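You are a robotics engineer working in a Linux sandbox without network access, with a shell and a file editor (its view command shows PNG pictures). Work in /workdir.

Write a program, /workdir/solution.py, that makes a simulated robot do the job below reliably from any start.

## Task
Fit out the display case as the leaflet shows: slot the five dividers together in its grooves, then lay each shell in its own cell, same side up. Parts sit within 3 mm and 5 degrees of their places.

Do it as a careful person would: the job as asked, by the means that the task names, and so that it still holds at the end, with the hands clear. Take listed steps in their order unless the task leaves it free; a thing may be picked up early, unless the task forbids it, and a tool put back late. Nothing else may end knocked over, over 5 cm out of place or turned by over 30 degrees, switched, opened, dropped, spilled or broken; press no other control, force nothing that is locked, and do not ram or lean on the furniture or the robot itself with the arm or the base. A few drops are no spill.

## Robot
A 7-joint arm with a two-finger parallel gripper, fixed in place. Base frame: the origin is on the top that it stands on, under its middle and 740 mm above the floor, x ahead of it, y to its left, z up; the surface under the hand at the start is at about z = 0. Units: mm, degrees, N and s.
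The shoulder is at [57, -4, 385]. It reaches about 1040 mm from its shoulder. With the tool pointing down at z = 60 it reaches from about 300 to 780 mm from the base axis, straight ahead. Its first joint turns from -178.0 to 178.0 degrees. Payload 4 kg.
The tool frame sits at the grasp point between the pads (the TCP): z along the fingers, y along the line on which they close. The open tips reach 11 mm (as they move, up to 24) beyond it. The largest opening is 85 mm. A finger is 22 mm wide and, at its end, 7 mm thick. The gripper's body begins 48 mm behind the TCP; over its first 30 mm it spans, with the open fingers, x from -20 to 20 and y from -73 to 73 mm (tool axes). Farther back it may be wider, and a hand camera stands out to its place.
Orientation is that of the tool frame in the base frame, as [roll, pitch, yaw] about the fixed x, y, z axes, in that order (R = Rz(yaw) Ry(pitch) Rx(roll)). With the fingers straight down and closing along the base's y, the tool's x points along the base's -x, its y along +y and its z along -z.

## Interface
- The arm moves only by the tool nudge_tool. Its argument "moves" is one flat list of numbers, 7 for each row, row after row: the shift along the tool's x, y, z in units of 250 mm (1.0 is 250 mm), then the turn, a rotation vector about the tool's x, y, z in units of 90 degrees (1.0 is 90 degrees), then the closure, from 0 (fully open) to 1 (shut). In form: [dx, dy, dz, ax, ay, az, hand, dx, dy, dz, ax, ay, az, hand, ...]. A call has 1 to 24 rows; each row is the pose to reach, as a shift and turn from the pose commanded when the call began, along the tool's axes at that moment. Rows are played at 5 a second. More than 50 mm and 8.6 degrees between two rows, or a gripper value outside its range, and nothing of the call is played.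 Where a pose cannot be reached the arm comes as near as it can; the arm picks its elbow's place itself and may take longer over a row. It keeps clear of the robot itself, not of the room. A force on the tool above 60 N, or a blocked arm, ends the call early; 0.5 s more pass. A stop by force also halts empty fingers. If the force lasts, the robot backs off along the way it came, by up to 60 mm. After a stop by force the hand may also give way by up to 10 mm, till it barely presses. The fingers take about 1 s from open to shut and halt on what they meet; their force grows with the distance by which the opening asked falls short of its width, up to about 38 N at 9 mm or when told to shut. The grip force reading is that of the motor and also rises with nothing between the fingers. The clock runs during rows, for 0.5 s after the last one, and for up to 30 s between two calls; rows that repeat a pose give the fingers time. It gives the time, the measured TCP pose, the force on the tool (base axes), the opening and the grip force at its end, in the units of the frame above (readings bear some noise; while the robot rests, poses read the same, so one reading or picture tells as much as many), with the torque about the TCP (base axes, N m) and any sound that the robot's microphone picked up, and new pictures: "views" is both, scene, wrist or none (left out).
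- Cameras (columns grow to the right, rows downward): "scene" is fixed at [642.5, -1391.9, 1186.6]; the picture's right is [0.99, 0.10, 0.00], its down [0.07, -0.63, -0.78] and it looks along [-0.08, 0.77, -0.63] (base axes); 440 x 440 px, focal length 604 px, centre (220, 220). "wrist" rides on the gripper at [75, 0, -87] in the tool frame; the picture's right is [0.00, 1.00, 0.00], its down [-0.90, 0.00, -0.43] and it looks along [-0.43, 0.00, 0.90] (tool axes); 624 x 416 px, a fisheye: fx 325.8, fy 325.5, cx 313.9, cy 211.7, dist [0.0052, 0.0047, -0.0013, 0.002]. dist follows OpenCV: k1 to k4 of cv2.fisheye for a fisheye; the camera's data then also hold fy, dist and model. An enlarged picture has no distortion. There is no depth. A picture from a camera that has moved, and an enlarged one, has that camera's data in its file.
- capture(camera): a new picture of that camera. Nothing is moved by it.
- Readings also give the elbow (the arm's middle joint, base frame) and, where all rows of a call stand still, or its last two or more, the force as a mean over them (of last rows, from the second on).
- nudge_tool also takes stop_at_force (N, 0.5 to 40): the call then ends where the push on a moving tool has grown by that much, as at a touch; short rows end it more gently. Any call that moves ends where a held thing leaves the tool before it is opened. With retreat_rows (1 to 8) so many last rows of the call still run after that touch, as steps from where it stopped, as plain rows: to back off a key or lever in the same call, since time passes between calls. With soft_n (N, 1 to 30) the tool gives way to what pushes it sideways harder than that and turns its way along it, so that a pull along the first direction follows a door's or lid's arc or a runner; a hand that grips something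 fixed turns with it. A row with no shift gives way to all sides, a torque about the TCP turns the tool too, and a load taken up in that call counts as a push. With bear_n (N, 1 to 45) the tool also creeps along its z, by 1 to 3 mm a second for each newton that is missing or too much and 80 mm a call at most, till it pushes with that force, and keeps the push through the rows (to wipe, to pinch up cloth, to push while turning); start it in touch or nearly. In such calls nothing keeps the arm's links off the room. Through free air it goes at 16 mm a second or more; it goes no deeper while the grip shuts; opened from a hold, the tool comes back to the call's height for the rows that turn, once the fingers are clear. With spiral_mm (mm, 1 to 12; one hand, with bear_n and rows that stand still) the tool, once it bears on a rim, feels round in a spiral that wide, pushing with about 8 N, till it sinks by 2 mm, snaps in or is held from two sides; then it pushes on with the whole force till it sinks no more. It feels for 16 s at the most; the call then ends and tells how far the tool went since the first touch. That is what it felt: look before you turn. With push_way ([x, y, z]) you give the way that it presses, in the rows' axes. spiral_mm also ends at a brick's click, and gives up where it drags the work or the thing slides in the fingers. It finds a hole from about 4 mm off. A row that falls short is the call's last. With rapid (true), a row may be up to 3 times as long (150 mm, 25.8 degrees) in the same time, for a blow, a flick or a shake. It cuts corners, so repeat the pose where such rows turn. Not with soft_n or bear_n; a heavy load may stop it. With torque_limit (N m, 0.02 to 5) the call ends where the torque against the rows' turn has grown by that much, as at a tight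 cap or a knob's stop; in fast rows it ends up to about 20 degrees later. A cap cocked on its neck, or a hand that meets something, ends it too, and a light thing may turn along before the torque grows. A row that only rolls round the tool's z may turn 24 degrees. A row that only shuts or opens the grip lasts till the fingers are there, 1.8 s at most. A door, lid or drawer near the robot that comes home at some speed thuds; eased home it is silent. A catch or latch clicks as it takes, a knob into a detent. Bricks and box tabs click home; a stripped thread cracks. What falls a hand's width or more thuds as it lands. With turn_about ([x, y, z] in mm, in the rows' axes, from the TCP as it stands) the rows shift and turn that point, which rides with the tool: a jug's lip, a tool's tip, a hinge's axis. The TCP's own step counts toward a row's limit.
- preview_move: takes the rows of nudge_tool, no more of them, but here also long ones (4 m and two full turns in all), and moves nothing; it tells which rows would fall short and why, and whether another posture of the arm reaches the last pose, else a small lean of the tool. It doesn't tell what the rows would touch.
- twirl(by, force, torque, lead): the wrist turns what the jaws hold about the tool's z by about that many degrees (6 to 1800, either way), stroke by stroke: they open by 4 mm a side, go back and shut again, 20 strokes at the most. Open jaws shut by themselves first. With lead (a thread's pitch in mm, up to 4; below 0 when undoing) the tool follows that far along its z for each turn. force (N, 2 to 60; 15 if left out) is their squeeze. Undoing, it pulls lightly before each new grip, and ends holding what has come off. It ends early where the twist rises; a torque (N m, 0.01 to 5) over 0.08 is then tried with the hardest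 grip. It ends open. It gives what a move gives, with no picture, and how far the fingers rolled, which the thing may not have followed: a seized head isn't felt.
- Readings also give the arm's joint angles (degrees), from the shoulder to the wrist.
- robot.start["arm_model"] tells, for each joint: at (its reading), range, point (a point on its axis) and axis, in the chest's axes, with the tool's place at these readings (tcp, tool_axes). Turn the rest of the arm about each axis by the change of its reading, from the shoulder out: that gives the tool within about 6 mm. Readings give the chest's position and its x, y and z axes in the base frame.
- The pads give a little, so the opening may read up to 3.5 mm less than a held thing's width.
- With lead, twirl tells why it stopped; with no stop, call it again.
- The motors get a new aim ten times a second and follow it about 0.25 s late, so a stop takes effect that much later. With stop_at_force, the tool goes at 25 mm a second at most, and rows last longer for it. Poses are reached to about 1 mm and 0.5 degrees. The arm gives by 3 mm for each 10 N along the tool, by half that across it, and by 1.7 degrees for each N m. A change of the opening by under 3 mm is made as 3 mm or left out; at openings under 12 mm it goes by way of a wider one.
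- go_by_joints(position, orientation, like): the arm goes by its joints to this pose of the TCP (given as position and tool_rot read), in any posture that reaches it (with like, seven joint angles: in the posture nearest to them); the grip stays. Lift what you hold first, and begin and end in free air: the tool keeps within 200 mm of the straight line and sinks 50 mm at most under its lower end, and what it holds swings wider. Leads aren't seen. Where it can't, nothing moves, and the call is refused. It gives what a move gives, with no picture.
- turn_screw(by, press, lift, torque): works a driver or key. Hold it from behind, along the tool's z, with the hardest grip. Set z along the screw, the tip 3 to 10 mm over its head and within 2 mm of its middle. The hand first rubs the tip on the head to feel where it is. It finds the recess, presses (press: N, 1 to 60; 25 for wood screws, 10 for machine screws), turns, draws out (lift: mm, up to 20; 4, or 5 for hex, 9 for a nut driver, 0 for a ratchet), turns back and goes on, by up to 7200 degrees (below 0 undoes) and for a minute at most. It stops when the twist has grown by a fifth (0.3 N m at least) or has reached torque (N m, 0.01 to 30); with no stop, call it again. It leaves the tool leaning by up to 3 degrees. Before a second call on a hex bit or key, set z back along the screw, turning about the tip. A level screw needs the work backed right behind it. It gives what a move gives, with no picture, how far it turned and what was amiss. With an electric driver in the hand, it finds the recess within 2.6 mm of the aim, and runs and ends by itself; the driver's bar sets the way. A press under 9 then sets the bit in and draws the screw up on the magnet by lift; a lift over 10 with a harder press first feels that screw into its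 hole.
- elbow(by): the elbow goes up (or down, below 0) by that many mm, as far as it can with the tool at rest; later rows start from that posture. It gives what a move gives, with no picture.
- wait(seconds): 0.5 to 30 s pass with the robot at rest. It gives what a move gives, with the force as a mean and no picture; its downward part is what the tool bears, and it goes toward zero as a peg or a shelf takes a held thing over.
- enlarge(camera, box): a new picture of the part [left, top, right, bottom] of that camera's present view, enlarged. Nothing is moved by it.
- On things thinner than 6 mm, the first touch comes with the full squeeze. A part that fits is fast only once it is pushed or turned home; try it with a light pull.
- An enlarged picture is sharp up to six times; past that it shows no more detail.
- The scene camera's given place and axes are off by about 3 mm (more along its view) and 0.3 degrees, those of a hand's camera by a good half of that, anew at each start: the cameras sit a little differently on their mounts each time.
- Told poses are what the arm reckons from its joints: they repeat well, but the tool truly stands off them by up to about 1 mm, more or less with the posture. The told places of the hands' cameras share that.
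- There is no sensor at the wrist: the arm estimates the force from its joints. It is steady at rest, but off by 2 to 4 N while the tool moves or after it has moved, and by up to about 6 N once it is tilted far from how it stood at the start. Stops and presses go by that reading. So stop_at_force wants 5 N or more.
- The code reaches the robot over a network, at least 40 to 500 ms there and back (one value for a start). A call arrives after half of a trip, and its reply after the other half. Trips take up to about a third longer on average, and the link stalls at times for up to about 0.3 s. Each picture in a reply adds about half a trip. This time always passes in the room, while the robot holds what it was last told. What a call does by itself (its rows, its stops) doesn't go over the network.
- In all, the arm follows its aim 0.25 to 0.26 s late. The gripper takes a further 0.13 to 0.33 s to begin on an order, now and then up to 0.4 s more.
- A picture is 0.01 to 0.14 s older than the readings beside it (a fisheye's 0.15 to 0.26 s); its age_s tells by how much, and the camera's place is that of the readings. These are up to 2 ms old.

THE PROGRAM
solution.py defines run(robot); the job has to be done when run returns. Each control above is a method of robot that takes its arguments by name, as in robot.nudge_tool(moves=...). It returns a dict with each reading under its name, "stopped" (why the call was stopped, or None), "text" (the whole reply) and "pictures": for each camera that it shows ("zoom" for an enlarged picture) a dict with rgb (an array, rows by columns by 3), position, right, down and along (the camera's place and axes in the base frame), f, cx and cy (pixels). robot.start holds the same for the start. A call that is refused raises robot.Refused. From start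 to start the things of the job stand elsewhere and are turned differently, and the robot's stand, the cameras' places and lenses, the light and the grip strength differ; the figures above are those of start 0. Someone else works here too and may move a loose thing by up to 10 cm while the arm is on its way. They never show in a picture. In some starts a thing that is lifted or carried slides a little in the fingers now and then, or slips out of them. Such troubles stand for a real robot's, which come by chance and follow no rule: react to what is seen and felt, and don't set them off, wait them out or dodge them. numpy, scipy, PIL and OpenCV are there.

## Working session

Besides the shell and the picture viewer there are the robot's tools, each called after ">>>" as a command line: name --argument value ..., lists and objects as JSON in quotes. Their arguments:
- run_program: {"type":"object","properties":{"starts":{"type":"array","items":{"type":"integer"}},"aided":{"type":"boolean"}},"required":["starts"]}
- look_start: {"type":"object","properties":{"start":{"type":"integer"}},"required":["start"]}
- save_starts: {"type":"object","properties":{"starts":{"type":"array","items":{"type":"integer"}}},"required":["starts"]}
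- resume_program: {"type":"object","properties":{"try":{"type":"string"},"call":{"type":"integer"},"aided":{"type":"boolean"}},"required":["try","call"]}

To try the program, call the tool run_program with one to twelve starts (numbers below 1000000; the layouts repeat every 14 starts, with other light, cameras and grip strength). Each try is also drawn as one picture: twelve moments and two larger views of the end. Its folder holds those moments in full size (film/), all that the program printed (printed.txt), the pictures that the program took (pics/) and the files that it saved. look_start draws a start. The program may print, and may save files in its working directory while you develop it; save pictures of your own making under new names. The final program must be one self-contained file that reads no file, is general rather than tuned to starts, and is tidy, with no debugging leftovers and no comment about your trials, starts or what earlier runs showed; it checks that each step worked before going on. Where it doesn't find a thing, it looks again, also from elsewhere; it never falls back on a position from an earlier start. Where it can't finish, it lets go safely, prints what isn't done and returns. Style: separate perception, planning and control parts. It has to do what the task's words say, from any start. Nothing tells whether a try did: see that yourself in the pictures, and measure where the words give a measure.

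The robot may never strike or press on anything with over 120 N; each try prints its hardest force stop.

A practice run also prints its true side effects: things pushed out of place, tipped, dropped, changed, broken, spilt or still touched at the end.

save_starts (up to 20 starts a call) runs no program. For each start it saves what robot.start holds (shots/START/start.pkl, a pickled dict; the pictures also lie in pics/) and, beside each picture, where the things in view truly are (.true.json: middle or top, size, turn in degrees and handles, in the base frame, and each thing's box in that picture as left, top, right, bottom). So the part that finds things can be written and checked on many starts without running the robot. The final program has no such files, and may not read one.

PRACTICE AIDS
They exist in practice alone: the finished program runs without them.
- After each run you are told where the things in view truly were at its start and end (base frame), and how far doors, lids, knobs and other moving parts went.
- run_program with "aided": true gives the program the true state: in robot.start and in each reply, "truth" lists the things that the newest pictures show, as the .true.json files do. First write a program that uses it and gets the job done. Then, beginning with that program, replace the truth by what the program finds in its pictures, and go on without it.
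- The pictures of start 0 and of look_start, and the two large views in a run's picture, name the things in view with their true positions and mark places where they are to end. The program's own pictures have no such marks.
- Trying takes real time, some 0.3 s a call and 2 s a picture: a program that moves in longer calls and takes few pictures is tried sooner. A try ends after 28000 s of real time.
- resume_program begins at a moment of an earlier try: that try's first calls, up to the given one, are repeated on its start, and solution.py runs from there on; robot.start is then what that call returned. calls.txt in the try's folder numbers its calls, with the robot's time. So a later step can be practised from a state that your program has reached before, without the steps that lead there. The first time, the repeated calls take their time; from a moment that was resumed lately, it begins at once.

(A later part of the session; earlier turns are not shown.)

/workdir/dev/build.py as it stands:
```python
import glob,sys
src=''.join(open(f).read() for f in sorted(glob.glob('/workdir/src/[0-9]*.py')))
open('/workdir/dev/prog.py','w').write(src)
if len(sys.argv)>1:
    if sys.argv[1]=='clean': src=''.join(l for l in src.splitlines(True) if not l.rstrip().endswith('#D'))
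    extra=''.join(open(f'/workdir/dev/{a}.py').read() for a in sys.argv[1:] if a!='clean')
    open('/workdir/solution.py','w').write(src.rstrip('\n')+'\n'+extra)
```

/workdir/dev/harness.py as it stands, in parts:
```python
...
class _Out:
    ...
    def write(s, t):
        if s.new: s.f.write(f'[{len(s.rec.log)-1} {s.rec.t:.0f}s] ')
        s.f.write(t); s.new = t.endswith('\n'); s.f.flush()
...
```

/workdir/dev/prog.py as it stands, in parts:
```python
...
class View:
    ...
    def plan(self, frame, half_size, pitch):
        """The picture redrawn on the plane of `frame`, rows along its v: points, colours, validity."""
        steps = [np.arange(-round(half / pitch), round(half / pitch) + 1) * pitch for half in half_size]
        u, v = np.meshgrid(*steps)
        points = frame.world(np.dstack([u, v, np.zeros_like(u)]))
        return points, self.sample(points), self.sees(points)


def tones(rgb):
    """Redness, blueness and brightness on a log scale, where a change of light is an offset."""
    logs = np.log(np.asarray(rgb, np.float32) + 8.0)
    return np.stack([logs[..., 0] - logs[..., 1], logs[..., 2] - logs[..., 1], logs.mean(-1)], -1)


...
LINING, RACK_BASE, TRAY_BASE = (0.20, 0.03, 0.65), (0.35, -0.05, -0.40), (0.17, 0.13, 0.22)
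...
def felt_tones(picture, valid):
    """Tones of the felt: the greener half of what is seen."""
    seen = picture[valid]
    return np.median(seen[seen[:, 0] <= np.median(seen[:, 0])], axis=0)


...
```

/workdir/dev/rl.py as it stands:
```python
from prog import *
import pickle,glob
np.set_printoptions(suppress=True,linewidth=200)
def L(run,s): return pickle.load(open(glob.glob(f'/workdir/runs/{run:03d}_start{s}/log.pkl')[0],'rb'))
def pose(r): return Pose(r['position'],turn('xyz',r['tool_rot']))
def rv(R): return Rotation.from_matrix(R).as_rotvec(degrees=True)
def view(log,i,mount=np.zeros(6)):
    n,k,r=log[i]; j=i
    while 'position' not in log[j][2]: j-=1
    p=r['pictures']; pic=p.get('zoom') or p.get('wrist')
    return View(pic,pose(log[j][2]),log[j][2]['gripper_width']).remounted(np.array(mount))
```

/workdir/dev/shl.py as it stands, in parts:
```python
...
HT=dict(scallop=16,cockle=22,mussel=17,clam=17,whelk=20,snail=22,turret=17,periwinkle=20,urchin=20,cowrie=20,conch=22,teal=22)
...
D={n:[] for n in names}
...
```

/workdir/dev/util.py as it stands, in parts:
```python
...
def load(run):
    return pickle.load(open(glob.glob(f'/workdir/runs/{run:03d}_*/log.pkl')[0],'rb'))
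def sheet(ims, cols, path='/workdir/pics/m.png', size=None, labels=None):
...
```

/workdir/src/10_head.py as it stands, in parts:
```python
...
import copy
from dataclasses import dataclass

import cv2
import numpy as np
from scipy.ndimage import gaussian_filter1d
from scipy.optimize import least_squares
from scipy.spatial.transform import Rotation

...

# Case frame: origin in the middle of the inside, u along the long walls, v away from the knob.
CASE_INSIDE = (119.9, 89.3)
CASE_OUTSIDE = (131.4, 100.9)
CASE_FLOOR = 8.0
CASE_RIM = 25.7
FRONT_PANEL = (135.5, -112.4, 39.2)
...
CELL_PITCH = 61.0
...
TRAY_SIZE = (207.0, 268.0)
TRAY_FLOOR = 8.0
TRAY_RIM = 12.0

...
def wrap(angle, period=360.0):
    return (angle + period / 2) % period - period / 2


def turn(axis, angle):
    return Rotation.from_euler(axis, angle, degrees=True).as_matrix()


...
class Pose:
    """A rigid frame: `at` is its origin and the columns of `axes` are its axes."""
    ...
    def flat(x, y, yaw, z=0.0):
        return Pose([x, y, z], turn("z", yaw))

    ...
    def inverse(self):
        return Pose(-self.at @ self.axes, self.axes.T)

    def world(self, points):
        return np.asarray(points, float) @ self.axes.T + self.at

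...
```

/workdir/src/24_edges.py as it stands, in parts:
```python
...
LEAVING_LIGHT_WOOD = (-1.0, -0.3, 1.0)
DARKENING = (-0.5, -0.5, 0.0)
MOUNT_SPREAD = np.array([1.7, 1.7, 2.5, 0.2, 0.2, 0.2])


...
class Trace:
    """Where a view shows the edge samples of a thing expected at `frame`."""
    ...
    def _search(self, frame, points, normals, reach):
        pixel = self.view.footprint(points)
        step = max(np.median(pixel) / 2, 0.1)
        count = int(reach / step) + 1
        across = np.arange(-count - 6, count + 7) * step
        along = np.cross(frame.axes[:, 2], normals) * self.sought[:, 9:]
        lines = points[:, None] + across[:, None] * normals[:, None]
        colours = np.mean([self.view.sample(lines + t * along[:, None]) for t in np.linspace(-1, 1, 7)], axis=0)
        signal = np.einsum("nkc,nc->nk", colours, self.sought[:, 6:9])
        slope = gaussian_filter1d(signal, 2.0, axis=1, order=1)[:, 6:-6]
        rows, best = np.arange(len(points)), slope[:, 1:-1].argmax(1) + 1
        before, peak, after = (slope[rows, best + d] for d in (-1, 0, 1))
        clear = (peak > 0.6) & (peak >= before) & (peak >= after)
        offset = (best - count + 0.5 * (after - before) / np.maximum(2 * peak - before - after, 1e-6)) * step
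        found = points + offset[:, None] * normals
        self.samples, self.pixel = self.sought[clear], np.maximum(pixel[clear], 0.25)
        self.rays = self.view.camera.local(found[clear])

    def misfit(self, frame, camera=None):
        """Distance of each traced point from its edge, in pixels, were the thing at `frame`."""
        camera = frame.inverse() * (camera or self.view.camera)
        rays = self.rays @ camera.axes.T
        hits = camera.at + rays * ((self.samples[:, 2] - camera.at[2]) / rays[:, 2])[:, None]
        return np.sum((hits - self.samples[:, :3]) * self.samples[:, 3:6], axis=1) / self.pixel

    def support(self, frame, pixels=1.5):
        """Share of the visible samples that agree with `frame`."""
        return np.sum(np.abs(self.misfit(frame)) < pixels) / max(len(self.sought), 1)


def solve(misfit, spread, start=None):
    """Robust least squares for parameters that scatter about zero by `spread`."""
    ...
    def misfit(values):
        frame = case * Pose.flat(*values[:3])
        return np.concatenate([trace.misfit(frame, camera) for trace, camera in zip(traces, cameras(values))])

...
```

```bash
cd /workdir/dev; cat > col.py <<'E'
from shl import *
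OUT,POS=pickle.load(open('out14.pkl','rb'))
ref=[]
for s in (105,106,110):
    log=L(14,s); idx=[i for i,(n,k,r) in enumerate(log) if n=='capture']
    o=[]
    for i in idx[:8]:
        v=view(log,i); t=tones(v.rgb).reshape(-1,3); 
        pts,c,val=v.plan(Pose([*v.camera.at[:2],0]),(300,300),6); o.append(felt_tones(tones(c),val))
    print(s,np.round(o,2).tolist()); ref.append(o[0])
for n in order:
    r=[];r2=[]
    for k in range(3):
        for j,rr in((0,r),(2,r2)):
            v=D[n][k][j]; f=POS[n][k]
            pts,c,val=v.plan(f,(24,24),.5); m=np.zeros(c.shape[:2],np.uint8); cv2.fillPoly(m,[((OUT[n]*.9+24)/.5).astype(np.int32)],1)
            t=tones(c)[m>0]-ref[k]; rr.append(np.median(t,0)); sd=t.std(0)
    bg=np.median(tones(c)[m==0],0)-ref[k]
    print(n,np.round(r,2).tolist(),np.round(np.mean(r2,0),2),'sd',sd.round(2),'bg',bg.round(2))
E
python3 col.py
```

```text
105 [[-0.17000000178813934, -0.14000000059604645, 4.400000095367432], [-0.05000000074505806, -0.12999999523162842, 4.760000228881836], [-0.17000000178813934, -0.14000000059604645, 4.599999904632568], [-0.14000000059604645, -0.14000000059604645, 4.53000020980835], [-0.11999999731779099, -0.14000000059604645, 4.380000114440918], [-0.1899999976158142, -0.15000000596046448, 4.670000076293945], [-0.1899999976158142, -0.15000000596046448, 4.53000020980835], [-0.18000000715255737, -0.15000000596046448, 4.53000020980835]]
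106 [[-0.1599999964237213, -0.05000000074505806, 4.480000019073486], [-0.05000000074505806, -0.03999999910593033, 4.75], [-0.18000000715255737, -0.05000000074505806, 4.769999980926514], [-0.15000000596046448, -0.05000000074505806, 4.699999809265137], [-0.14000000059604645, -0.05000000074505806, 4.5], [-0.1899999976158142, -0.05000000074505806, 4.650000095367432], [-0.1599999964237213, -0.03999999910593033, 4.659999847412109], [-0.12999999523162842, -0.03999999910593033, 4.639999866485596]]
110 [[-0.12999999523162842, -0.10000000149011612, 4.5], [-0.019999999552965164, -0.09000000357627869, 4.920000076293945], [-0.15000000596046448, -0.10000000149011612, 4.840000152587891], [-0.12999999523162842, -0.10000000149011612, 4.619999885559082], [-0.019999999552965164, -0.10000000149011612, 4.590000152587891], [-0.18000000715255737, -0.10000000149011612, 4.869999885559082], [-0.15000000596046448, -0.09000000357627869, 4.869999885559082], [-0.11999999731779099, -0.09000000357627869, 4.78000020980835]]
scallop [[0.8399999737739563, -0.05999999865889549, 0.550000011920929], [0.8899999856948853, -0.07000000029802322, 0.3499999940395355], [0.8799999952316284, -0.07000000029802322, 0.3799999952316284]] [ 0.82 -0.06  0.44] sd [0.2  0.05 0.27] bg [0.12 0.13 0.34]
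cockle [[0.1599999964237213, 0.10000000149011612, 1.149999976158142], [0.1599999964237213, 0.03999999910593033, 1.0800000429153442], [0.14000000059604645, 0.07000000029802322, 1.059999942779541]] [0.16 0.09 1.08] sd [0.01 0.03 0.04] bg [0.12 0.13 0.52]
mussel [[-0.07999999821186066, 0.49000000953674316, 0.2800000011920929], [-0.05999999865889549, 0.44999998807907104, 0.25999999046325684], [-0.09000000357627869, 0.47999998927116394, 0.10000000149011612]] [-0.07  0.47  0.31] sd [0.06 0.07 0.32] bg [0.11 0.13 0.13]
clam [[0.18000000715255737, -0.4000000059604645, 0.9399999976158142], [0.23999999463558197, -0.5099999904632568, 0.8399999737739563], [0.14000000059604645, -0.550000011920929, 0.8399999737739563]] [ 0.19 -0.43  0.86] sd [0.06 0.25 0.15] bg [0.12 0.12 0.45]
whelk [[0.5899999737739563, -0.5099999904632568, 0.5], [0.6100000143051147, -0.5799999833106995, 0.4300000071525574], [0.6100000143051147, -0.6200000047683716, 0.3700000047683716]] [ 0.59 -0.55  0.42] sd [0.16 0.18 0.24] bg [0.12 0.13 0.39]
snail [[0.3700000047683716, 0.5, 0.6800000071525574], [0.36000001430511475, 0.44999998807907104, 0.6600000262260437], [0.36000001430511475, 0.5, 0.6399999856948853]] [0.36 0.47 0.67] sd [0.06 0.12 0.25] bg [0.11 0.15 0.45]
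turret [[0.28999999165534973, -0.17000000178813934, 0.8600000143051147], [0.2800000011920929, -0.17000000178813934, 0.7900000214576721], [0.27000001072883606, -0.18000000715255737, 0.8399999737739563]] [ 0.28 -0.16  0.78] sd [0.07 0.09 0.24] bg [0.12 0.13 0.36]
periwinkle [[0.14000000059604645, 0.14000000059604645, 0.10000000149011612], [0.14000000059604645, 0.11999999731779099, -0.11999999731779099], [0.12999999523162842, 0.11999999731779099, -0.10000000149011612]] [ 0.14  0.13 -0.05] sd [0.03 0.02 0.33] bg [0.11 0.14 0.28]
urchin [[-0.09000000357627869, -0.30000001192092896, 0.5199999809265137], [-0.09000000357627869, -0.3100000023841858, 0.46000000834465027], [-0.11999999731779099, -0.3100000023841858, 0.5299999713897705]] [-0.09 -0.29  0.56] sd [0.07 0.1  0.25] bg [0.1  0.13 0.37]
cowrie [[0.44999998807907104, -0.3400000035762787, 0.5600000023841858], [0.46000000834465027, -0.3400000035762787, 0.5400000214576721], [0.44999998807907104, -0.3499999940395355, 0.3700000047683716]] [ 0.46 -0.33  0.49] sd [0.1  0.11 0.3 ] bg [0.12 0.13 0.34]
conch [[0.28999999165534973, 0.12999999523162842, 1.0499999523162842], [0.3799999952316284, 0.07000000029802322, 0.9300000071525574], [0.3199999928474426, 0.10000000149011612, 0.949999988079071]] [0.28 0.1  1.02] sd [0.14 0.01 0.17] bg [0.13 0.14 0.38]
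teal [[-0.4399999976158142, 0.07000000029802322, 0.27000001072883606], [-0.4399999976158142, 0.05999999865889549, 0.4000000059604645], [-0.47999998927116394, 0.07000000029802322, 0.3799999952316284]] [-0.41  0.07  0.43] sd [0.11 0.02 0.28] bg [0.1  0.13 0.3 ]
```

```bash
cd /workdir/dev; cat > mktable.py <<'E'
from shl import *
import textwrap
OUT,POS=pickle.load(open('out14.pkl','rb'))
TONE=dict(scallop=(.85,-.06,.45),cockle=(.15,.08,1.1),mussel=(-.07,.47,.25),clam=(.19,-.46,.87),whelk=(.6,-.56,.43),snail=(.36,.48,.66),turret=(.28,-.17,.8),periwinkle=(.14,.13,-.05),urchin=(-.1,-.3,.52),cowrie=(.45,-.34,.5),conch=(.31,.1,1.0),teal=(-.44,.07,.38))
GRIP=dict(scallop=3,cockle=172,mussel=152,clam=58,whelk=125,snail=91,turret=137,periwinkle=95,urchin=93,cowrie=150,conch=137,teal=108)
NAME=dict(scallop='red scallop',cockle='white cockle',mussel='blue mussel',clam='yellow clam',whelk='orange whelk',snail='violet snail',turret='cream turret',periwinkle='black periwinkle',urchin='green urchin',cowrie='tiger cowrie',conch='pink conch',teal='teal turban')
out='SHELLS = (\n'
for i,n in enumerate(order):
    P=OUT[n]; t=np.degrees(np.arctan2(P[:,1],P[:,0]))%360; o=np.argsort(t)
    r=np.interp(np.arange(720)/2,t[o],np.hypot(*P.T)[o],period=360)
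    if n=='urchin':
        f=np.fft.rfft(r); k=np.arange(len(f)); keep=(k<=1)|(k==5)|(k==10); print('urchin',(np.abs(f[:12])/360).round(2)); r=np.fft.irfft(f*keep)
    else: r=gaussian_filter1d(r,1.0,mode='wrap')
    txt=' '.join(str(int(round(x*10))) for x in r[::8])
    lines=textwrap.wrap(txt,92)
    out+=f'    Shell("{NAME[n]}", {i%4}, {i//4}, {HT[n]}.0, {TONE[n]}, {GRIP[n]}.0, {72.0 if n=="urchin" else 360.0}, """\n'+'\n'.join('        '+l for l in lines)+'"""),\n'
out+=')\n'
open('table.txt','w').write(out); print(out)
E
python3 mktable.py
```

```text
urchin [29.51  0.36  0.01  0.01  0.02  0.28  0.02  0.    0.    0.    0.    0.01]
SHELLS = (
    Shell("red scallop", 0, 0, 16.0, (0.85, -0.06, 0.45), 3.0, 360.0, """
        175 179 173 163 156 157 162 168 169 164 156 147 143 143 147 154 159 162 160 155 149 146 148
        156 165 172 171 163 156 156 162 168 167 160 150 145 144 145 145 144 141 136 132 129 128 128
        129 130 132 133 134 135 137 139 141 145 148 152 155 157 159 158 157 154 152 150 147 144 141
        138 136 134 133 133 135 137 138 139 140 140 140 141 145 152 160 165 164 160 159 165"""),
    Shell("white cockle", 1, 0, 22.0, (0.15, 0.08, 1.1), 172.0, 360.0, """
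        142 150 152 145 142 146 152 149 141 140 146 150 146 138 137 144 149 145 138 137 144 150 146
        139 139 146 149 144 138 140 146 143 137 135 137 139 137 132 129 131 133 133 130 128 128 130
        131 132 132 132 133 135 138 140 142 143 145 147 148 149 149 149 149 148 147 146 144 142 141
        139 139 138 136 134 133 133 135 136 134 133 133 137 140 140 137 137 142 147 146 141"""),
    Shell("blue mussel", 2, 0, 17.0, (-0.07, 0.47, 0.25), 152.0, 360.0, """
        122 128 134 140 147 154 161 168 175 181 187 191 195 197 199 200 200 199 196 192 187 181 175
        167 160 151 141 138 132 125 119 114 110 106 103 100 98 96 94 93 93 92 92 92 93 94 96 99 101
        104 106 111 118 125 133 142 153 165 178 190 197 190 180 166 156 145 136 128 122 116 112 108
        104 102 99 98 96 96 95 95 95 97 98 99 101 103 106 109 113 117"""),
    Shell("yellow clam", 3, 0, 17.0, (0.19, -0.46, 0.87), 58.0, 360.0, """
        168 162 161 154 152 149 142 141 139 135 132 132 131 129 127 128 130 129 128 131 134 135 136
        141 144 146 151 156 157 164 165 169 170 172 171 170 168 165 161 157 154 149 146 144 140 138
        136 134 132 131 130 129 129 129 129 129 129 129 129 129 129 129 129 129 129 129 129 129 129
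        130 131 132 133 135 137 138 142 144 147 152 154 159 163 166 170 171 173 173 173 169"""),
    Shell("orange whelk", 0, 1, 20.0, (0.6, -0.56, 0.43), 125.0, 360.0, """
        133 140 149 157 166 174 182 189 196 201 204 204 201 194 183 168 152 146 147 144 138 138 137
        136 134 130 128 126 125 122 121 119 116 114 112 110 108 107 106 104 103 103 101 99 98 96 93
        92 92 99 106 113 118 123 126 131 149 158 177 194 184 161 140 131 120 104 100 97 95 92 90 87
        84 82 79 76 74 72 70 70 73 79 82 86 92 98 105 111 118 125"""),
    Shell("violet snail", 1, 1, 22.0, (0.36, 0.48, 0.66), 91.0, 360.0, """
        154 155 155 155 155 153 151 149 145 142 138 133 129 123 117 112 105 98 93 92 91 91 91 92 93
        95 97 100 103 105 109 113 117 120 124 128 130 134 136 137 140 138 138 140 139 139 137 134
        131 126 121 118 120 121 120 120 123 125 126 122 116 113 107 105 104 103 102 100 97 96 99 104
        108 111 114 119 123 126 129 133 136 139 142 144 146 149 151 151 153 154"""),
    Shell("cream turret", 2, 1, 17.0, (0.28, -0.17, 0.8), 137.0, 360.0, """
        78 80 83 87 115 136 153 168 182 194 203 209 211 208 199 184 176 172 170 165 162 158 152 145
        136 132 125 119 111 104 96 89 80 72 67 66 66 67 67 68 68 69 70 71 72 72 73 74 74 75 78 88 98
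        105 111 117 141 154 184 208 202 195 164 134 124 109 91 88 84 80 76 72 68 63 59 56 54 54 55
        57 58 60 61 63 65 67 68 70 73 76"""),
    Shell("black periwinkle", 3, 1, 20.0, (0.14, 0.13, -0.05), 95.0, 360.0, """
        134 133 133 133 134 131 130 128 126 124 121 117 112 109 105 101 98 95 90 85 81 78 77 76 78
        81 84 85 87 90 93 97 101 106 110 117 121 126 129 132 134 138 140 141 142 143 141 142 141 137
        132 127 122 119 115 114 109 109 109 109 111 112 113 116 118 118 117 118 119 123 128 129 130
        130 130 130 130 130 130 130 129 128 128 128 130 133 135 135 135 135"""),
    Shell("green urchin", 0, 2, 20.0, (-0.1, -0.3, 0.52), 93.0, 72.0, """
        151 149 148 147 146 145 145 145 145 146 147 147 148 149 149 149 148 147 146 145 144 143 142
        142 141 142 142 143 144 145 146 146 147 147 147 146 145 145 144 143 142 142 142 143 144 145
        146 147 148 149 150 150 150 150 149 148 148 147 147 146 147 147 148 149 150 151 152 153 153
        154 154 153 152 151 150 150 149 148 148 148 149 150 151 151 152 153 153 153 152 152"""),
    Shell("tiger cowrie", 1, 2, 20.0, (0.45, -0.34, 0.5), 150.0, 360.0, """
        135 139 142 147 150 154 158 162 166 170 173 175 177 178 180 180 179 178 176 173 169 166 162
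        158 153 148 145 141 138 134 131 128 126 123 121 120 118 117 116 116 116 116 117 117 118 121
        123 125 128 131 135 138 143 148 154 159 164 170 174 176 178 177 174 171 167 162 156 152 147
        142 138 135 131 128 126 124 123 121 121 120 119 119 120 121 122 123 125 127 130 132"""),
    Shell("pink conch", 2, 2, 22.0, (0.31, 0.1, 1.0), 137.0, 360.0, """
        143 146 150 156 162 167 173 180 185 190 193 193 191 183 169 156 140 129 120 114 114 117 118
        117 115 113 110 109 109 110 111 113 113 114 115 117 117 119 121 124 126 129 132 136 141 146
        151 158 164 171 179 186 194 199 202 200 198 196 194 194 191 188 192 192 191 185 181 176 173
        167 161 156 152 147 143 140 138 135 133 131 130 129 129 130 130 131 132 134 137 140"""),
    Shell("teal turban", 3, 2, 22.0, (-0.44, 0.07, 0.38), 108.0, 360.0, """
        157 160 162 165 165 166 166 164 163 160 158 153 148 143 136 130 119 114 112 110 110 110 110
        111 113 115 118 121 123 126 129 131 133 135 135 134 135 133 133 136 133 131 129 125 122 117
        113 108 109 114 116 118 118 118 124 129 132 139 146 145 134 125 116 112 106 96 94 94 93 92
        91 90 88 87 84 81 82 87 92 98 105 110 116 123 128 134 140 144 150 153"""),
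)
```

```bash
cd /workdir/dev; python3 - <<'E'
t=open('table.txt').read()
open('/workdir/src/12_shells.py','w').write('''

# ---------------------------------------------------------------------------------------------
# The shells as the leaflet shows them
# ---------------------------------------------------------------------------------------------

@dataclass(frozen=True)
class Shell:
    """A shell's frame lies level at half its height; in its cell, that frame is square with the case.

    `tones` are against those of the felt. `grip` is the direction in which the jaws hold it steadily.
    `period` is the turn after which it looks the same. `radii` is its outline in tenths of a mm.
    """
    name: str
    column: int
    row: int
    height: float
    tones: tuple
    grip: float
    period: float
    radii: str

    @property
    def cell(self):
        return Pose([CELL_PITCH * (self.column - 1.5), CELL_PITCH * (1 - self.row), self.level])

    @property
    def level(self):
        return FLOOR + self.height / 2

    @cached_property
    def outline(self):
        """Evenly spaced points of the outline and their outward normals."""
        radii = np.array(self.radii.split(), float) / 10.0
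        angles = np.linspace(0.0, 2 * np.pi, len(radii), endpoint=False)
        corners = radii * np.exp(1j * angles)
        run = np.cumsum(np.abs(corners - np.roll(corners, 1)))
        points = np.interp(np.linspace(0.0, run[-1], 180, endpoint=False), run, corners, period=run[-1])
        normals = -1j * (np.roll(points, -1) - np.roll(points, 1))
        return [np.column_stack([c.real, c.imag, np.zeros(len(c))]) for c in (points, normals / np.abs(normals))]


'''+t)
E
cd ../src; python3 - <<'E'
import re
h=open('10_head.py').read()
h=h.replace("from dataclasses import dataclass\n","from dataclasses import dataclass\nfrom functools import cached_property\n").replace("from scipy.optimize import least_squares\n","")
h=h.replace("CASE_FLOOR = 8.0\n","").replace("TRAY_FLOOR = 8.0\n","").replace("# Case frame:","FLOOR = 8.0  # inside the case, the rack and the tray\n\n# Case frame:")
open('10_head.py','w').write(h)
e=open('24_edges.py').read().replace('CASE_FLOOR','FLOOR')
e=e.replace('''        signal = np.einsum("nkc,nc->nk", colours, self.sought[:, 6:9])
        slope = gaussian_filter1d(signal, 2.0, axis=1, order=1)[:, 6:-6]
''','''        change = gaussian_filter1d(colours, 2.0, axis=1, order=1)[:, 6:-6]
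        slope = np.where(self.sought[:, None, 6:9].any(axis=-1),
                         np.einsum("nkc,nc->nk", change, self.sought[:, 6:9]), np.linalg.norm(change, axis=-1))
''').replace('DARKENING = (-0.5, -0.5, 0.0)\n','DARKENING = (-0.5, -0.5, 0.0)\nANY_CHANGE = (0.0, 0.0, 0.0)\n')
open('24_edges.py','w').write(e)
E
cat > 28_shell.py <<'E'


# ---------------------------------------------------------------------------------------------
# Perception: shells
# ---------------------------------------------------------------------------------------------

SHELL_RADIUS = 25.0
SHELL_TONE_SPREAD = np.array([0.16, 0.18, 0.45], np.float32)


def shell_cues(colours, valid, tone):
    """Per pixel: the direction of its edge (as a doubled angle) and its likeness to `tone`."""
    smooth = cv2.GaussianBlur(np.sqrt(colours + 4.0), (0, 0), 1.0)
    along_v, along_u = np.gradient(smooth, axis=(0, 1))
    uu, vv, uv = (along_u ** 2).sum(-1), (along_v ** 2).sum(-1), (along_u * along_v).sum(-1)
    strength = uu + vv + 3.0 * np.median((uu + vv)[valid]) + 1e-4
    likeness = np.exp(-0.5 * np.sum(((tones(colours) - tone) / SHELL_TONE_SPREAD) ** 2, axis=-1))
    return (np.dstack([(uu - vv) / strength, 2 * uv / strength, likeness]) * valid[..., None]).astype(np.float32)


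def shell_pattern(shell, yaw, pitch):
    """Weights for the cues of a shell at this turn: its edges, and its colour inside but not around it."""
    half = round(SHELL_RADIUS / pitch)
    points, normals = (part @ turn("z", yaw).T for part in shell.outline)
    pattern = np.zeros((2 * half + 1, 2 * half + 1, 3), np.float32)

    def places(offset):
        return (points + offset * normals)[:, :2] / pitch + half

    def spread(offset, channel, weights):
        columns, rows = np.round(places(offset)).astype(int).T
        np.add.at(pattern[..., channel], (rows, columns), weights / len(points))

    spread(0.0, 0, 0.5 * (normals[:, 0] ** 2 - normals[:, 1] ** 2))
    spread(0.0, 1, normals[:, 0] * normals[:, 1])
    spread(2.5, 2, -0.4)
    inside = cv2.fillPoly(np.zeros(pattern.shape[:2], np.float32), [np.round(places(-1.0)).astype(np.int32)], 1.0)
    pattern[..., 2] += 0.6 * inside / inside.sum()
    return pattern


def match_shell(view, shell, felt, centre, span, yaws, pitch):
    """Best match of the shell within `span` of `centre`: its score (1 at best) and its frame."""
    points, colours, valid = view.plan(Pose([*centre[:2], shell.level]), [span + SHELL_RADIUS] * 2, pitch)
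    best = (0.0, Pose([*centre[:2], shell.level]))
    if not valid.any():
        return best
    cues, half = shell_cues(colours, valid, felt + shell.tones), round(SHELL_RADIUS / pitch)
    for yaw in yaws:
        _, score, _, (column, row) = cv2.minMaxLoc(cv2.matchTemplate(cues, shell_pattern(shell, yaw, pitch), cv2.TM_CCORR))
        if score > best[0]:
            best = (score, Pose(points[row + half, column + half], turn("z", yaw)))
    return best


def find_shell(view, shell, felt, centre, span):
    return match_shell(view, shell, felt, centre, span, np.arange(0.0, shell.period, 9.0), 1.0)


def fit_shell(view, shell, felt, centre):
    """The shell's frame from an enlarged picture, and the share of its outline that agrees with it."""
    _, frame = match_shell(view, shell, felt, centre, 4.0, np.arange(0.0, shell.period, 3.0), 0.4)
    points, normals = shell.outline
    samples = np.hstack([points, normals, np.tile([*ANY_CHANGE, 0.3], (len(points), 1))])
    values = np.zeros(3)
    for reach in (1.2, 0.8, 0.8):
        trace = Trace(view, frame * Pose.flat(*values), samples, reach)
        values = solve(lambda v: trace.misfit(frame * Pose.flat(*v)), [1.0, 1.0, 15.0], values)
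    frame = frame * Pose.flat(*values)
    return frame, trace.support(frame, 2.0)
E
cd ../dev; python3 build.py; cat > t_shell.py <<'E'
from shl import *
import time
OUT,POS=pickle.load(open('out14.pkl','rb'))
S=dict(zip(order,SHELLS)); felt=[]
for s in (105,106,110):
    log=L(14,s); i=[i for i,(n,k,r) in enumerate(log) if n=='capture'][0]; v=view(log,i)
    pts,c,val=v.plan(Pose([*v.camera.at[:2],0]),(300,300),6); felt.append(felt_tones(tones(c),val))
for n in order:
    o=n
    for k in range(3):
        z,f,v=D[n][k]; t=time.time()
        sc,fr=find_shell(v,S[n],felt[k],f.at,120); t1=time.time()
        g,sup=fit_shell(z,S[n],felt[k],fr.at); t2=time.time()
        e=f.inverse()*g; e0=f.inverse()*fr
        o+=f' | {sc:.2f} {np.hypot(*e0.at[:2]):.1f} {wrap(e0.yaw,S[n].period):.0f} > {sup:.2f} {e.at[:2].round(1)} {wrap(e.yaw,S[n].period):.1f}'
    print(o,round(t1-t,2),round(t2-t1,2))
E
python3 t_shell.py
```

```text
scallop | 0.72 1.0 4 > 0.97 [-1.1 -0.1] 0.5 | 0.75 1.0 4 > 0.98 [-0.1 -1.1] 0.3 | 0.74 1.4 4 > 0.98 [-0.5  0.3] 0.5 0.64 0.32
cockle | 0.91 1.0 -2 > 0.99 [-1.   0.2] -0.1 | 0.90 0.0 -2 > 0.97 [-0.4 -1. ] -0.3 | 0.93 1.0 -2 > 0.98 [-0.3  0.5] -0.1 0.63 0.33
mussel | 0.79 0.0 -2 > 0.99 [-0.7 -0.1] 0.8 | 0.74 1.0 -2 > 1.00 [-0.4 -1.3] 0.6 | 0.78 0.0 -2 > 0.99 [-0.2 -0.2] 0.8 0.63 0.33
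clam | 0.73 1.0 -8 > 1.00 [-0.7  0.3] 0.1 | 0.79 1.0 1 > 1.00 [-0.7 -0.9] -0.0 | 0.76 1.0 1 > 1.00 [0.  0.1] 0.2 0.64 0.32
whelk | 0.73 1.0 -3 > 1.00 [-1.4 -0.3] 0.4 | 0.77 1.0 -3 > 1.00 [-0.3 -1. ] 0.2 | 0.77 1.0 -3 > 1.00 [-0.7  0.4] 0.3 0.64 0.32
snail | 0.82 1.4 -5 > 0.99 [-1.3 -0.1] -1.3 | 0.77 0.0 -5 > 0.99 [-0.4 -0.8] -1.3 | 0.81 1.0 -5 > 0.99 [-0.8  0.1] -1.2 0.65 0.32
turret | 0.81 1.0 5 > 0.97 [-1.   0.2] 0.1 | 0.79 0.0 5 > 0.95 [-0.6 -0.7] -0.1 | 0.82 1.4 5 > 0.96 [-0.1  0.5] 0.1 0.64 0.33
periwinkle | 0.56 8.5 -178 > 0.57 [-6.1 -7.5] -174.9 | 0.62 84.4 101 > 0.00 [ 82.7 -16.7] 20.0 | 0.54 85.1 173 > 0.00 [-64.8  55.2] 20.0 0.63 0.01
urchin | 0.86 1.0 2 > 0.96 [-1.  -0.3] 1.2 | 0.84 1.0 2 > 0.96 [-0.2 -1.6] 1.5 | 0.85 1.0 2 > 0.99 [-0.7 -0.4] 1.3 0.15 0.09
cowrie | 0.82 1.0 3 > 0.96 [-0.8  0.3] -0.0 | 0.80 1.0 3 > 0.99 [-1.1 -1.1] 0.0 | 0.85 1.0 3 > 0.96 [-0.6  0.6] 0.0 0.64 0.31
conch | 0.78 1.4 3 > 1.00 [-0.9  0.6] 0.5 | 0.75 1.0 3 > 0.96 [-0.6 -0.8] 0.3 | 0.81 1.4 3 > 1.00 [0.1 0.4] 0.6 0.65 0.33
teal | 0.72 0.0 0 > 0.99 [-0.9 -0.1] 0.1 | 0.77 1.0 0 > 0.94 [-0.2 -1.2] -0.0 | 0.81 1.4 0 > 1.00 [-0.4  0.1] 0.1 0.64 0.33
```

```bash
cd /workdir/dev; cat > t_peri.py <<'E'
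from shl import *
S=dict(zip(order,SHELLS)); felt=[]
for s in (105,106,110):
    log=L(14,s); i=[i for i,(n,k,r) in enumerate(log) if n=='capture'][0]; v=view(log,i)
    pts,c,val=v.plan(Pose([*v.camera.at[:2],0]),(300,300),6); felt.append(felt_tones(tones(c),val))
n='periwinkle'; ims=[]
for k in range(3):
    z,f,v=D[n][k]
    sc,fr=find_shell(v,S[n],felt[k],f.at,120)
    p,c,val=v.plan(Pose(f.at),(145,145),1); cu=shell_cues(c,val,felt[k]+S[n].tones)
    im=c.copy(); q=(fr.world(S[n].outline[0])-f.at)[:,:2]+145; cv2.polylines(im,[q.astype(np.int32)],True,(255,0,0))
    ims+=[im,cu[...,2]*255,np.dstack([cu[...,0],cu[...,1],cu[...,0]*0])*127+128, z.plan(Pose(f.at),(29,29),.2)[1]*2]
sheet(ims,4,size=380)
E
python3 t_peri.py
```

```text
(no output)
```

View /workdir/pics/m.png

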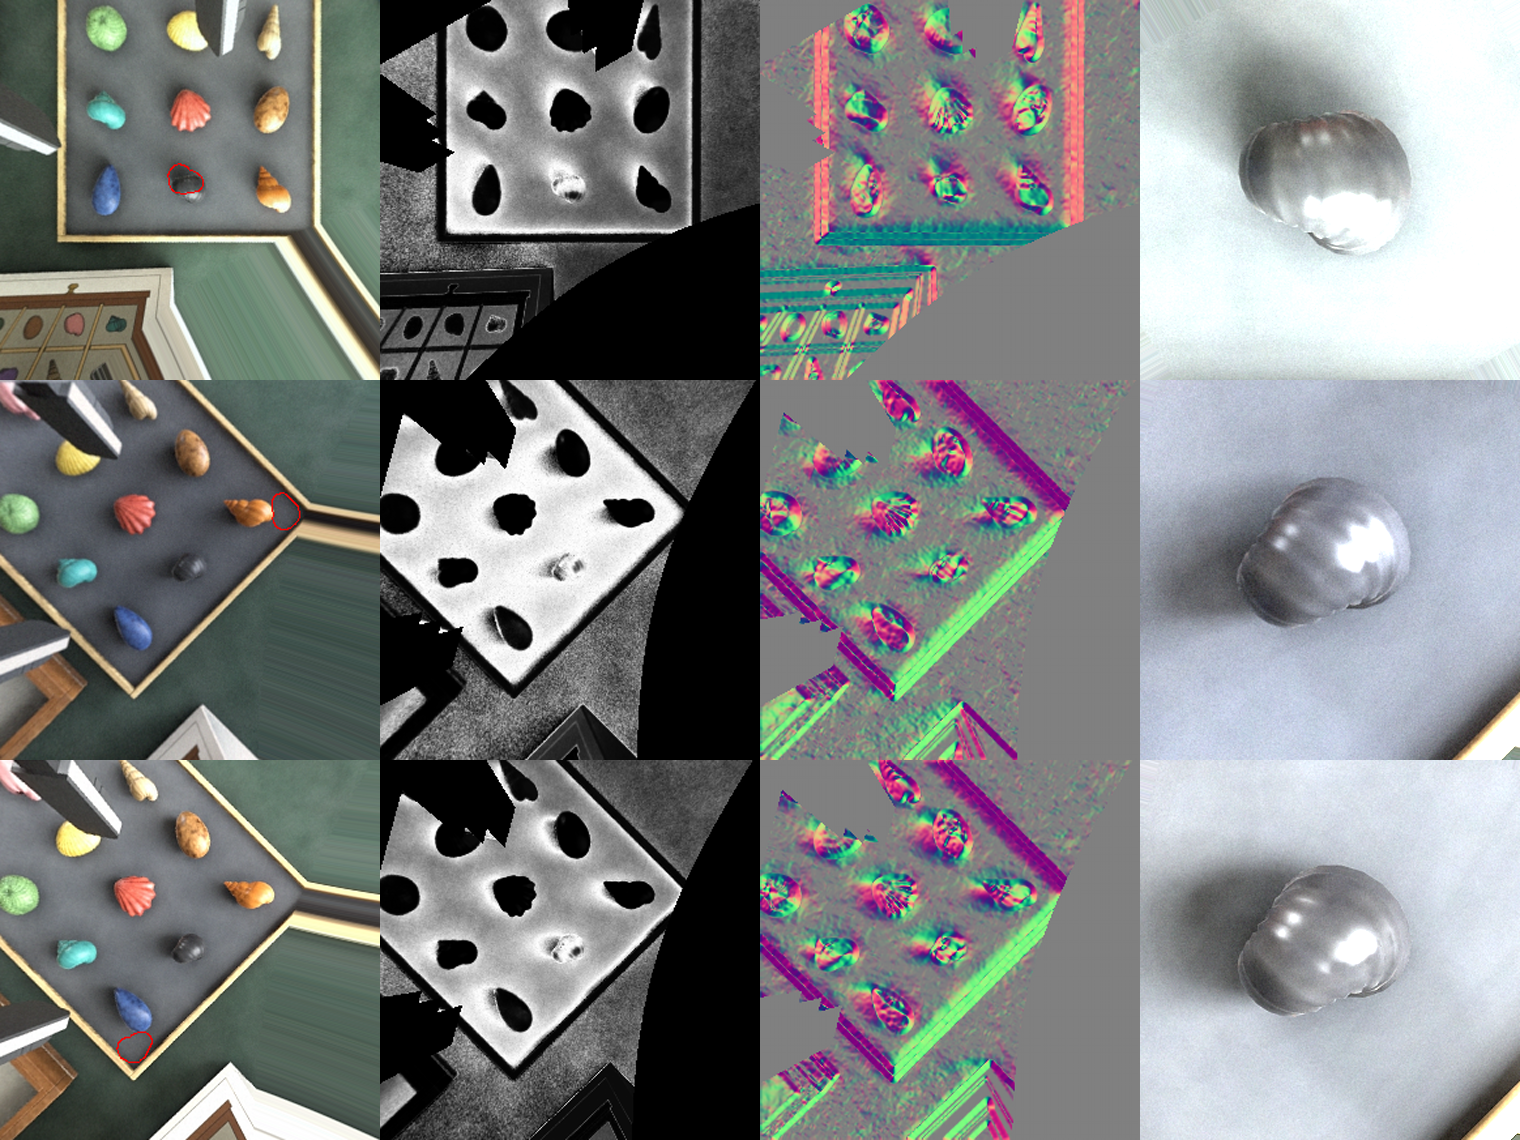

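```bash
cd /workdir/src; python3 - <<'E'
s=open('28_shell.py').read()
a=s.index('def shell_cues'); b=s.index('def shell_pattern')
s=s[:a]+'''def likeness(picture, tone):
    return np.exp(-0.5 * np.sum(((picture - tone) / SHELL_TONE_SPREAD) ** 2, axis=-1))


def shell_cues(colours, shell, felt, pitch):
    """Per pixel: the direction of its edge, as a doubled angle, and its likeness to the shell."""
    smooth = cv2.GaussianBlur(np.sqrt(colours + 4.0), (0, 0), 0.8)
    along_v, along_u = np.gradient(smooth, axis=(0, 1))
    uu, vv, uv = (along_u ** 2).sum(-1), (along_v ** 2).sum(-1), (along_u * along_v).sum(-1)
    strength = uu + vv + FAINT_EDGE
    plain = 1.0 - np.minimum(2.0 * cv2.GaussianBlur((uu + vv) / strength, (0, 0), 1.5 / pitch), 1.0)
    picture = tones(colours) - felt
    colour = likeness(picture, shell.tones) * (1.0 - plain * likeness(picture, TRAY_BASE))
    return np.dstack([(uu - vv) / strength, 2 * uv / strength, colour])


'''+s[b:]
s=s.replace('''    if not valid.any():
        return best
    cues, half = shell_cues(colours, valid, felt + shell.tones), round(SHELL_RADIUS / pitch)
''','''    cues = (shell_cues(colours, shell, felt, pitch) * valid[..., None]).astype(np.float32)
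    half = round(SHELL_RADIUS / pitch)
''').replace("SHELL_RADIUS = 25.0\n","SHELL_RADIUS = 25.0\nFAINT_EDGE = 0.08\n").replace("centre, 4.0, np.arange(0.0, shell.period, 3.0), 0.4","centre, 9.0, np.arange(0.0, shell.period, 3.0), 0.4")
open('28_shell.py','w').write(s)
E
cd ../dev; sed -i "s/    r=np.interp(np.arange(720)\/2,t\[o\]/    r=np.interp(np.arange(720)\/2-dict(snail=-1.0,urchin=1.2,mussel=.5,conch=0).get(n,0),t[o]/" mktable.py; python3 mktable.py >/dev/null; python3 - <<'E'
s=open('/workdir/src/12_shells.py').read(); s=s[:s.index('SHELLS = (')]+open('table.txt').read(); open('/workdir/src/12_shells.py','w').write(s)
E
python3 build.py; python3 t_shell.py; sed -i 's/shell_cues(c,val,felt\[k\]+S\[n\].tones)/shell_cues(c,S[n],felt[k],1)/' t_peri.py; python3 t_peri.py
```

```text
scallop | 0.72 1.0 4 > 0.97 [-1.1 -0.1] 0.5 | 0.75 1.0 4 > 0.98 [-0.1 -1.1] 0.3 | 0.74 1.4 4 > 0.98 [-0.5  0.3] 0.5 0.63 0.39
cockle | 0.89 1.0 -2 > 0.99 [-1.   0.2] -0.1 | 0.89 0.0 -2 > 0.97 [-0.4 -1. ] -0.3 | 0.89 1.0 -2 > 0.98 [-0.3  0.5] -0.1 0.63 0.39
mussel | 0.80 1.0 -2 > 0.99 [-0.7 -0.1] 0.3 | 0.77 1.0 -2 > 1.00 [-0.4 -1.3] 0.2 | 0.81 0.0 -2 > 0.99 [-0.2 -0.2] 0.3 0.66 0.45
clam | 0.73 1.0 1 > 1.00 [-0.7  0.3] 0.1 | 0.79 1.0 1 > 1.00 [-0.7 -0.9] -0.0 | 0.76 1.0 1 > 1.00 [0.  0.1] 0.2 0.63 0.39
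whelk | 0.73 1.0 -3 > 1.00 [-1.4 -0.3] 0.4 | 0.76 1.0 -3 > 1.00 [-0.3 -1. ] 0.2 | 0.76 1.0 -3 > 1.00 [-0.7  0.4] 0.3 0.63 0.39
snail | 0.81 1.0 -5 > 1.00 [-1.3 -0.1] -0.2 | 0.77 0.0 -5 > 0.98 [-0.4 -0.8] -0.2 | 0.81 1.0 -5 > 0.99 [-0.8  0.1] -0.2 0.66 0.39
turret | 0.81 1.0 5 > 0.97 [-1.   0.2] 0.1 | 0.79 0.0 5 > 0.95 [-0.6 -0.7] -0.1 | 0.81 1.0 5 > 0.96 [-0.1  0.5] 0.1 0.72 0.4
periwinkle | 0.55 8.5 -178 > 0.77 [-0.6 -0.4] 0.3 | 0.54 85.2 101 > 0.00 [80.4 -8.6] -85.0 | 0.49 90.3 -88 > 0.00 [ 16.3 -88.8] 20.0 0.63 0.38
urchin | 0.86 1.0 2 > 0.97 [-1.  -0.3] -0.5 | 0.85 1.0 2 > 0.96 [-0.2 -1.6] 0.0 | 0.85 1.0 -7 > 0.98 [-0.7 -0.4] -0.1 0.15 0.1
cowrie | 0.82 1.0 3 > 0.96 [-0.8  0.3] -0.0 | 0.80 1.4 3 > 0.99 [-1.1 -1.1] 0.0 | 0.84 1.0 3 > 0.96 [-0.6  0.6] 0.0 0.64 0.4
conch | 0.78 1.4 3 > 1.00 [-0.9  0.6] 0.5 | 0.74 1.0 3 > 0.96 [-0.6 -0.8] 0.3 | 0.81 1.4 3 > 1.00 [0.1 0.4] 0.6 0.62 0.4
teal | 0.72 0.0 0 > 0.99 [-0.9 -0.1] 0.1 | 0.79 1.0 0 > 0.94 [-0.2 -1.2] -0.0 | 0.81 0.0 0 > 1.00 [-0.4  0.1] 0.1 0.63 0.39
```

```bash
cd /workdir/dev; cat > t_peri2.py <<'E'
from shl import *
S=dict(zip(order,SHELLS)); felt=[]
for s in (105,106,110):
    log=L(14,s); i=[i for i,(n,k,r) in enumerate(log) if n=='capture'][0]; v=view(log,i)
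    pts,c,val=v.plan(Pose([*v.camera.at[:2],0]),(300,300),6); felt.append(felt_tones(tones(c),val))
n='periwinkle'; ims=[]
for k in range(3):
    z,f,v=D[n][k]
    p,c,val=v.plan(Pose(f.at),(145,145),1); cu=shell_cues(c,S[n],felt[k],1).astype(np.float32)
    pat=shell_pattern(S[n],f.yaw,1)
    sm=np.sqrt(c+4); lap=np.abs(cv2.GaussianBlur(sm,(0,0),.8)-cv2.GaussianBlur(sm,(0,0),2)).mean(-1)
    e=cv2.matchTemplate(cu[...,:2].copy(),pat[...,:2].copy(),cv2.TM_CCORR)*2
    ins=cv2.matchTemplate(cu[...,2].copy(),np.maximum(pat[...,2],0)/.6,cv2.TM_CCORR)
    ring=cv2.matchTemplate(cu[...,2].copy(),np.maximum(-pat[...,2],0)/.4,cv2.TM_CCORR)
    print(e[119:122,119:122].max(),ins[120,120],ring[120,120])
    ims+=[c,cu[...,2]*255,lap*400*likeness(tones(c)-felt[k],S[n].tones),np.pad(e*255,25),np.pad(ins*255,25)]
sheet(ims,5,size=300)
E
python3 t_peri2.py
```

```text
0.44239065 0.6975782 0.585465
0.41790834 0.7517122 0.7133133
0.5020672 0.7904545 0.653126
```

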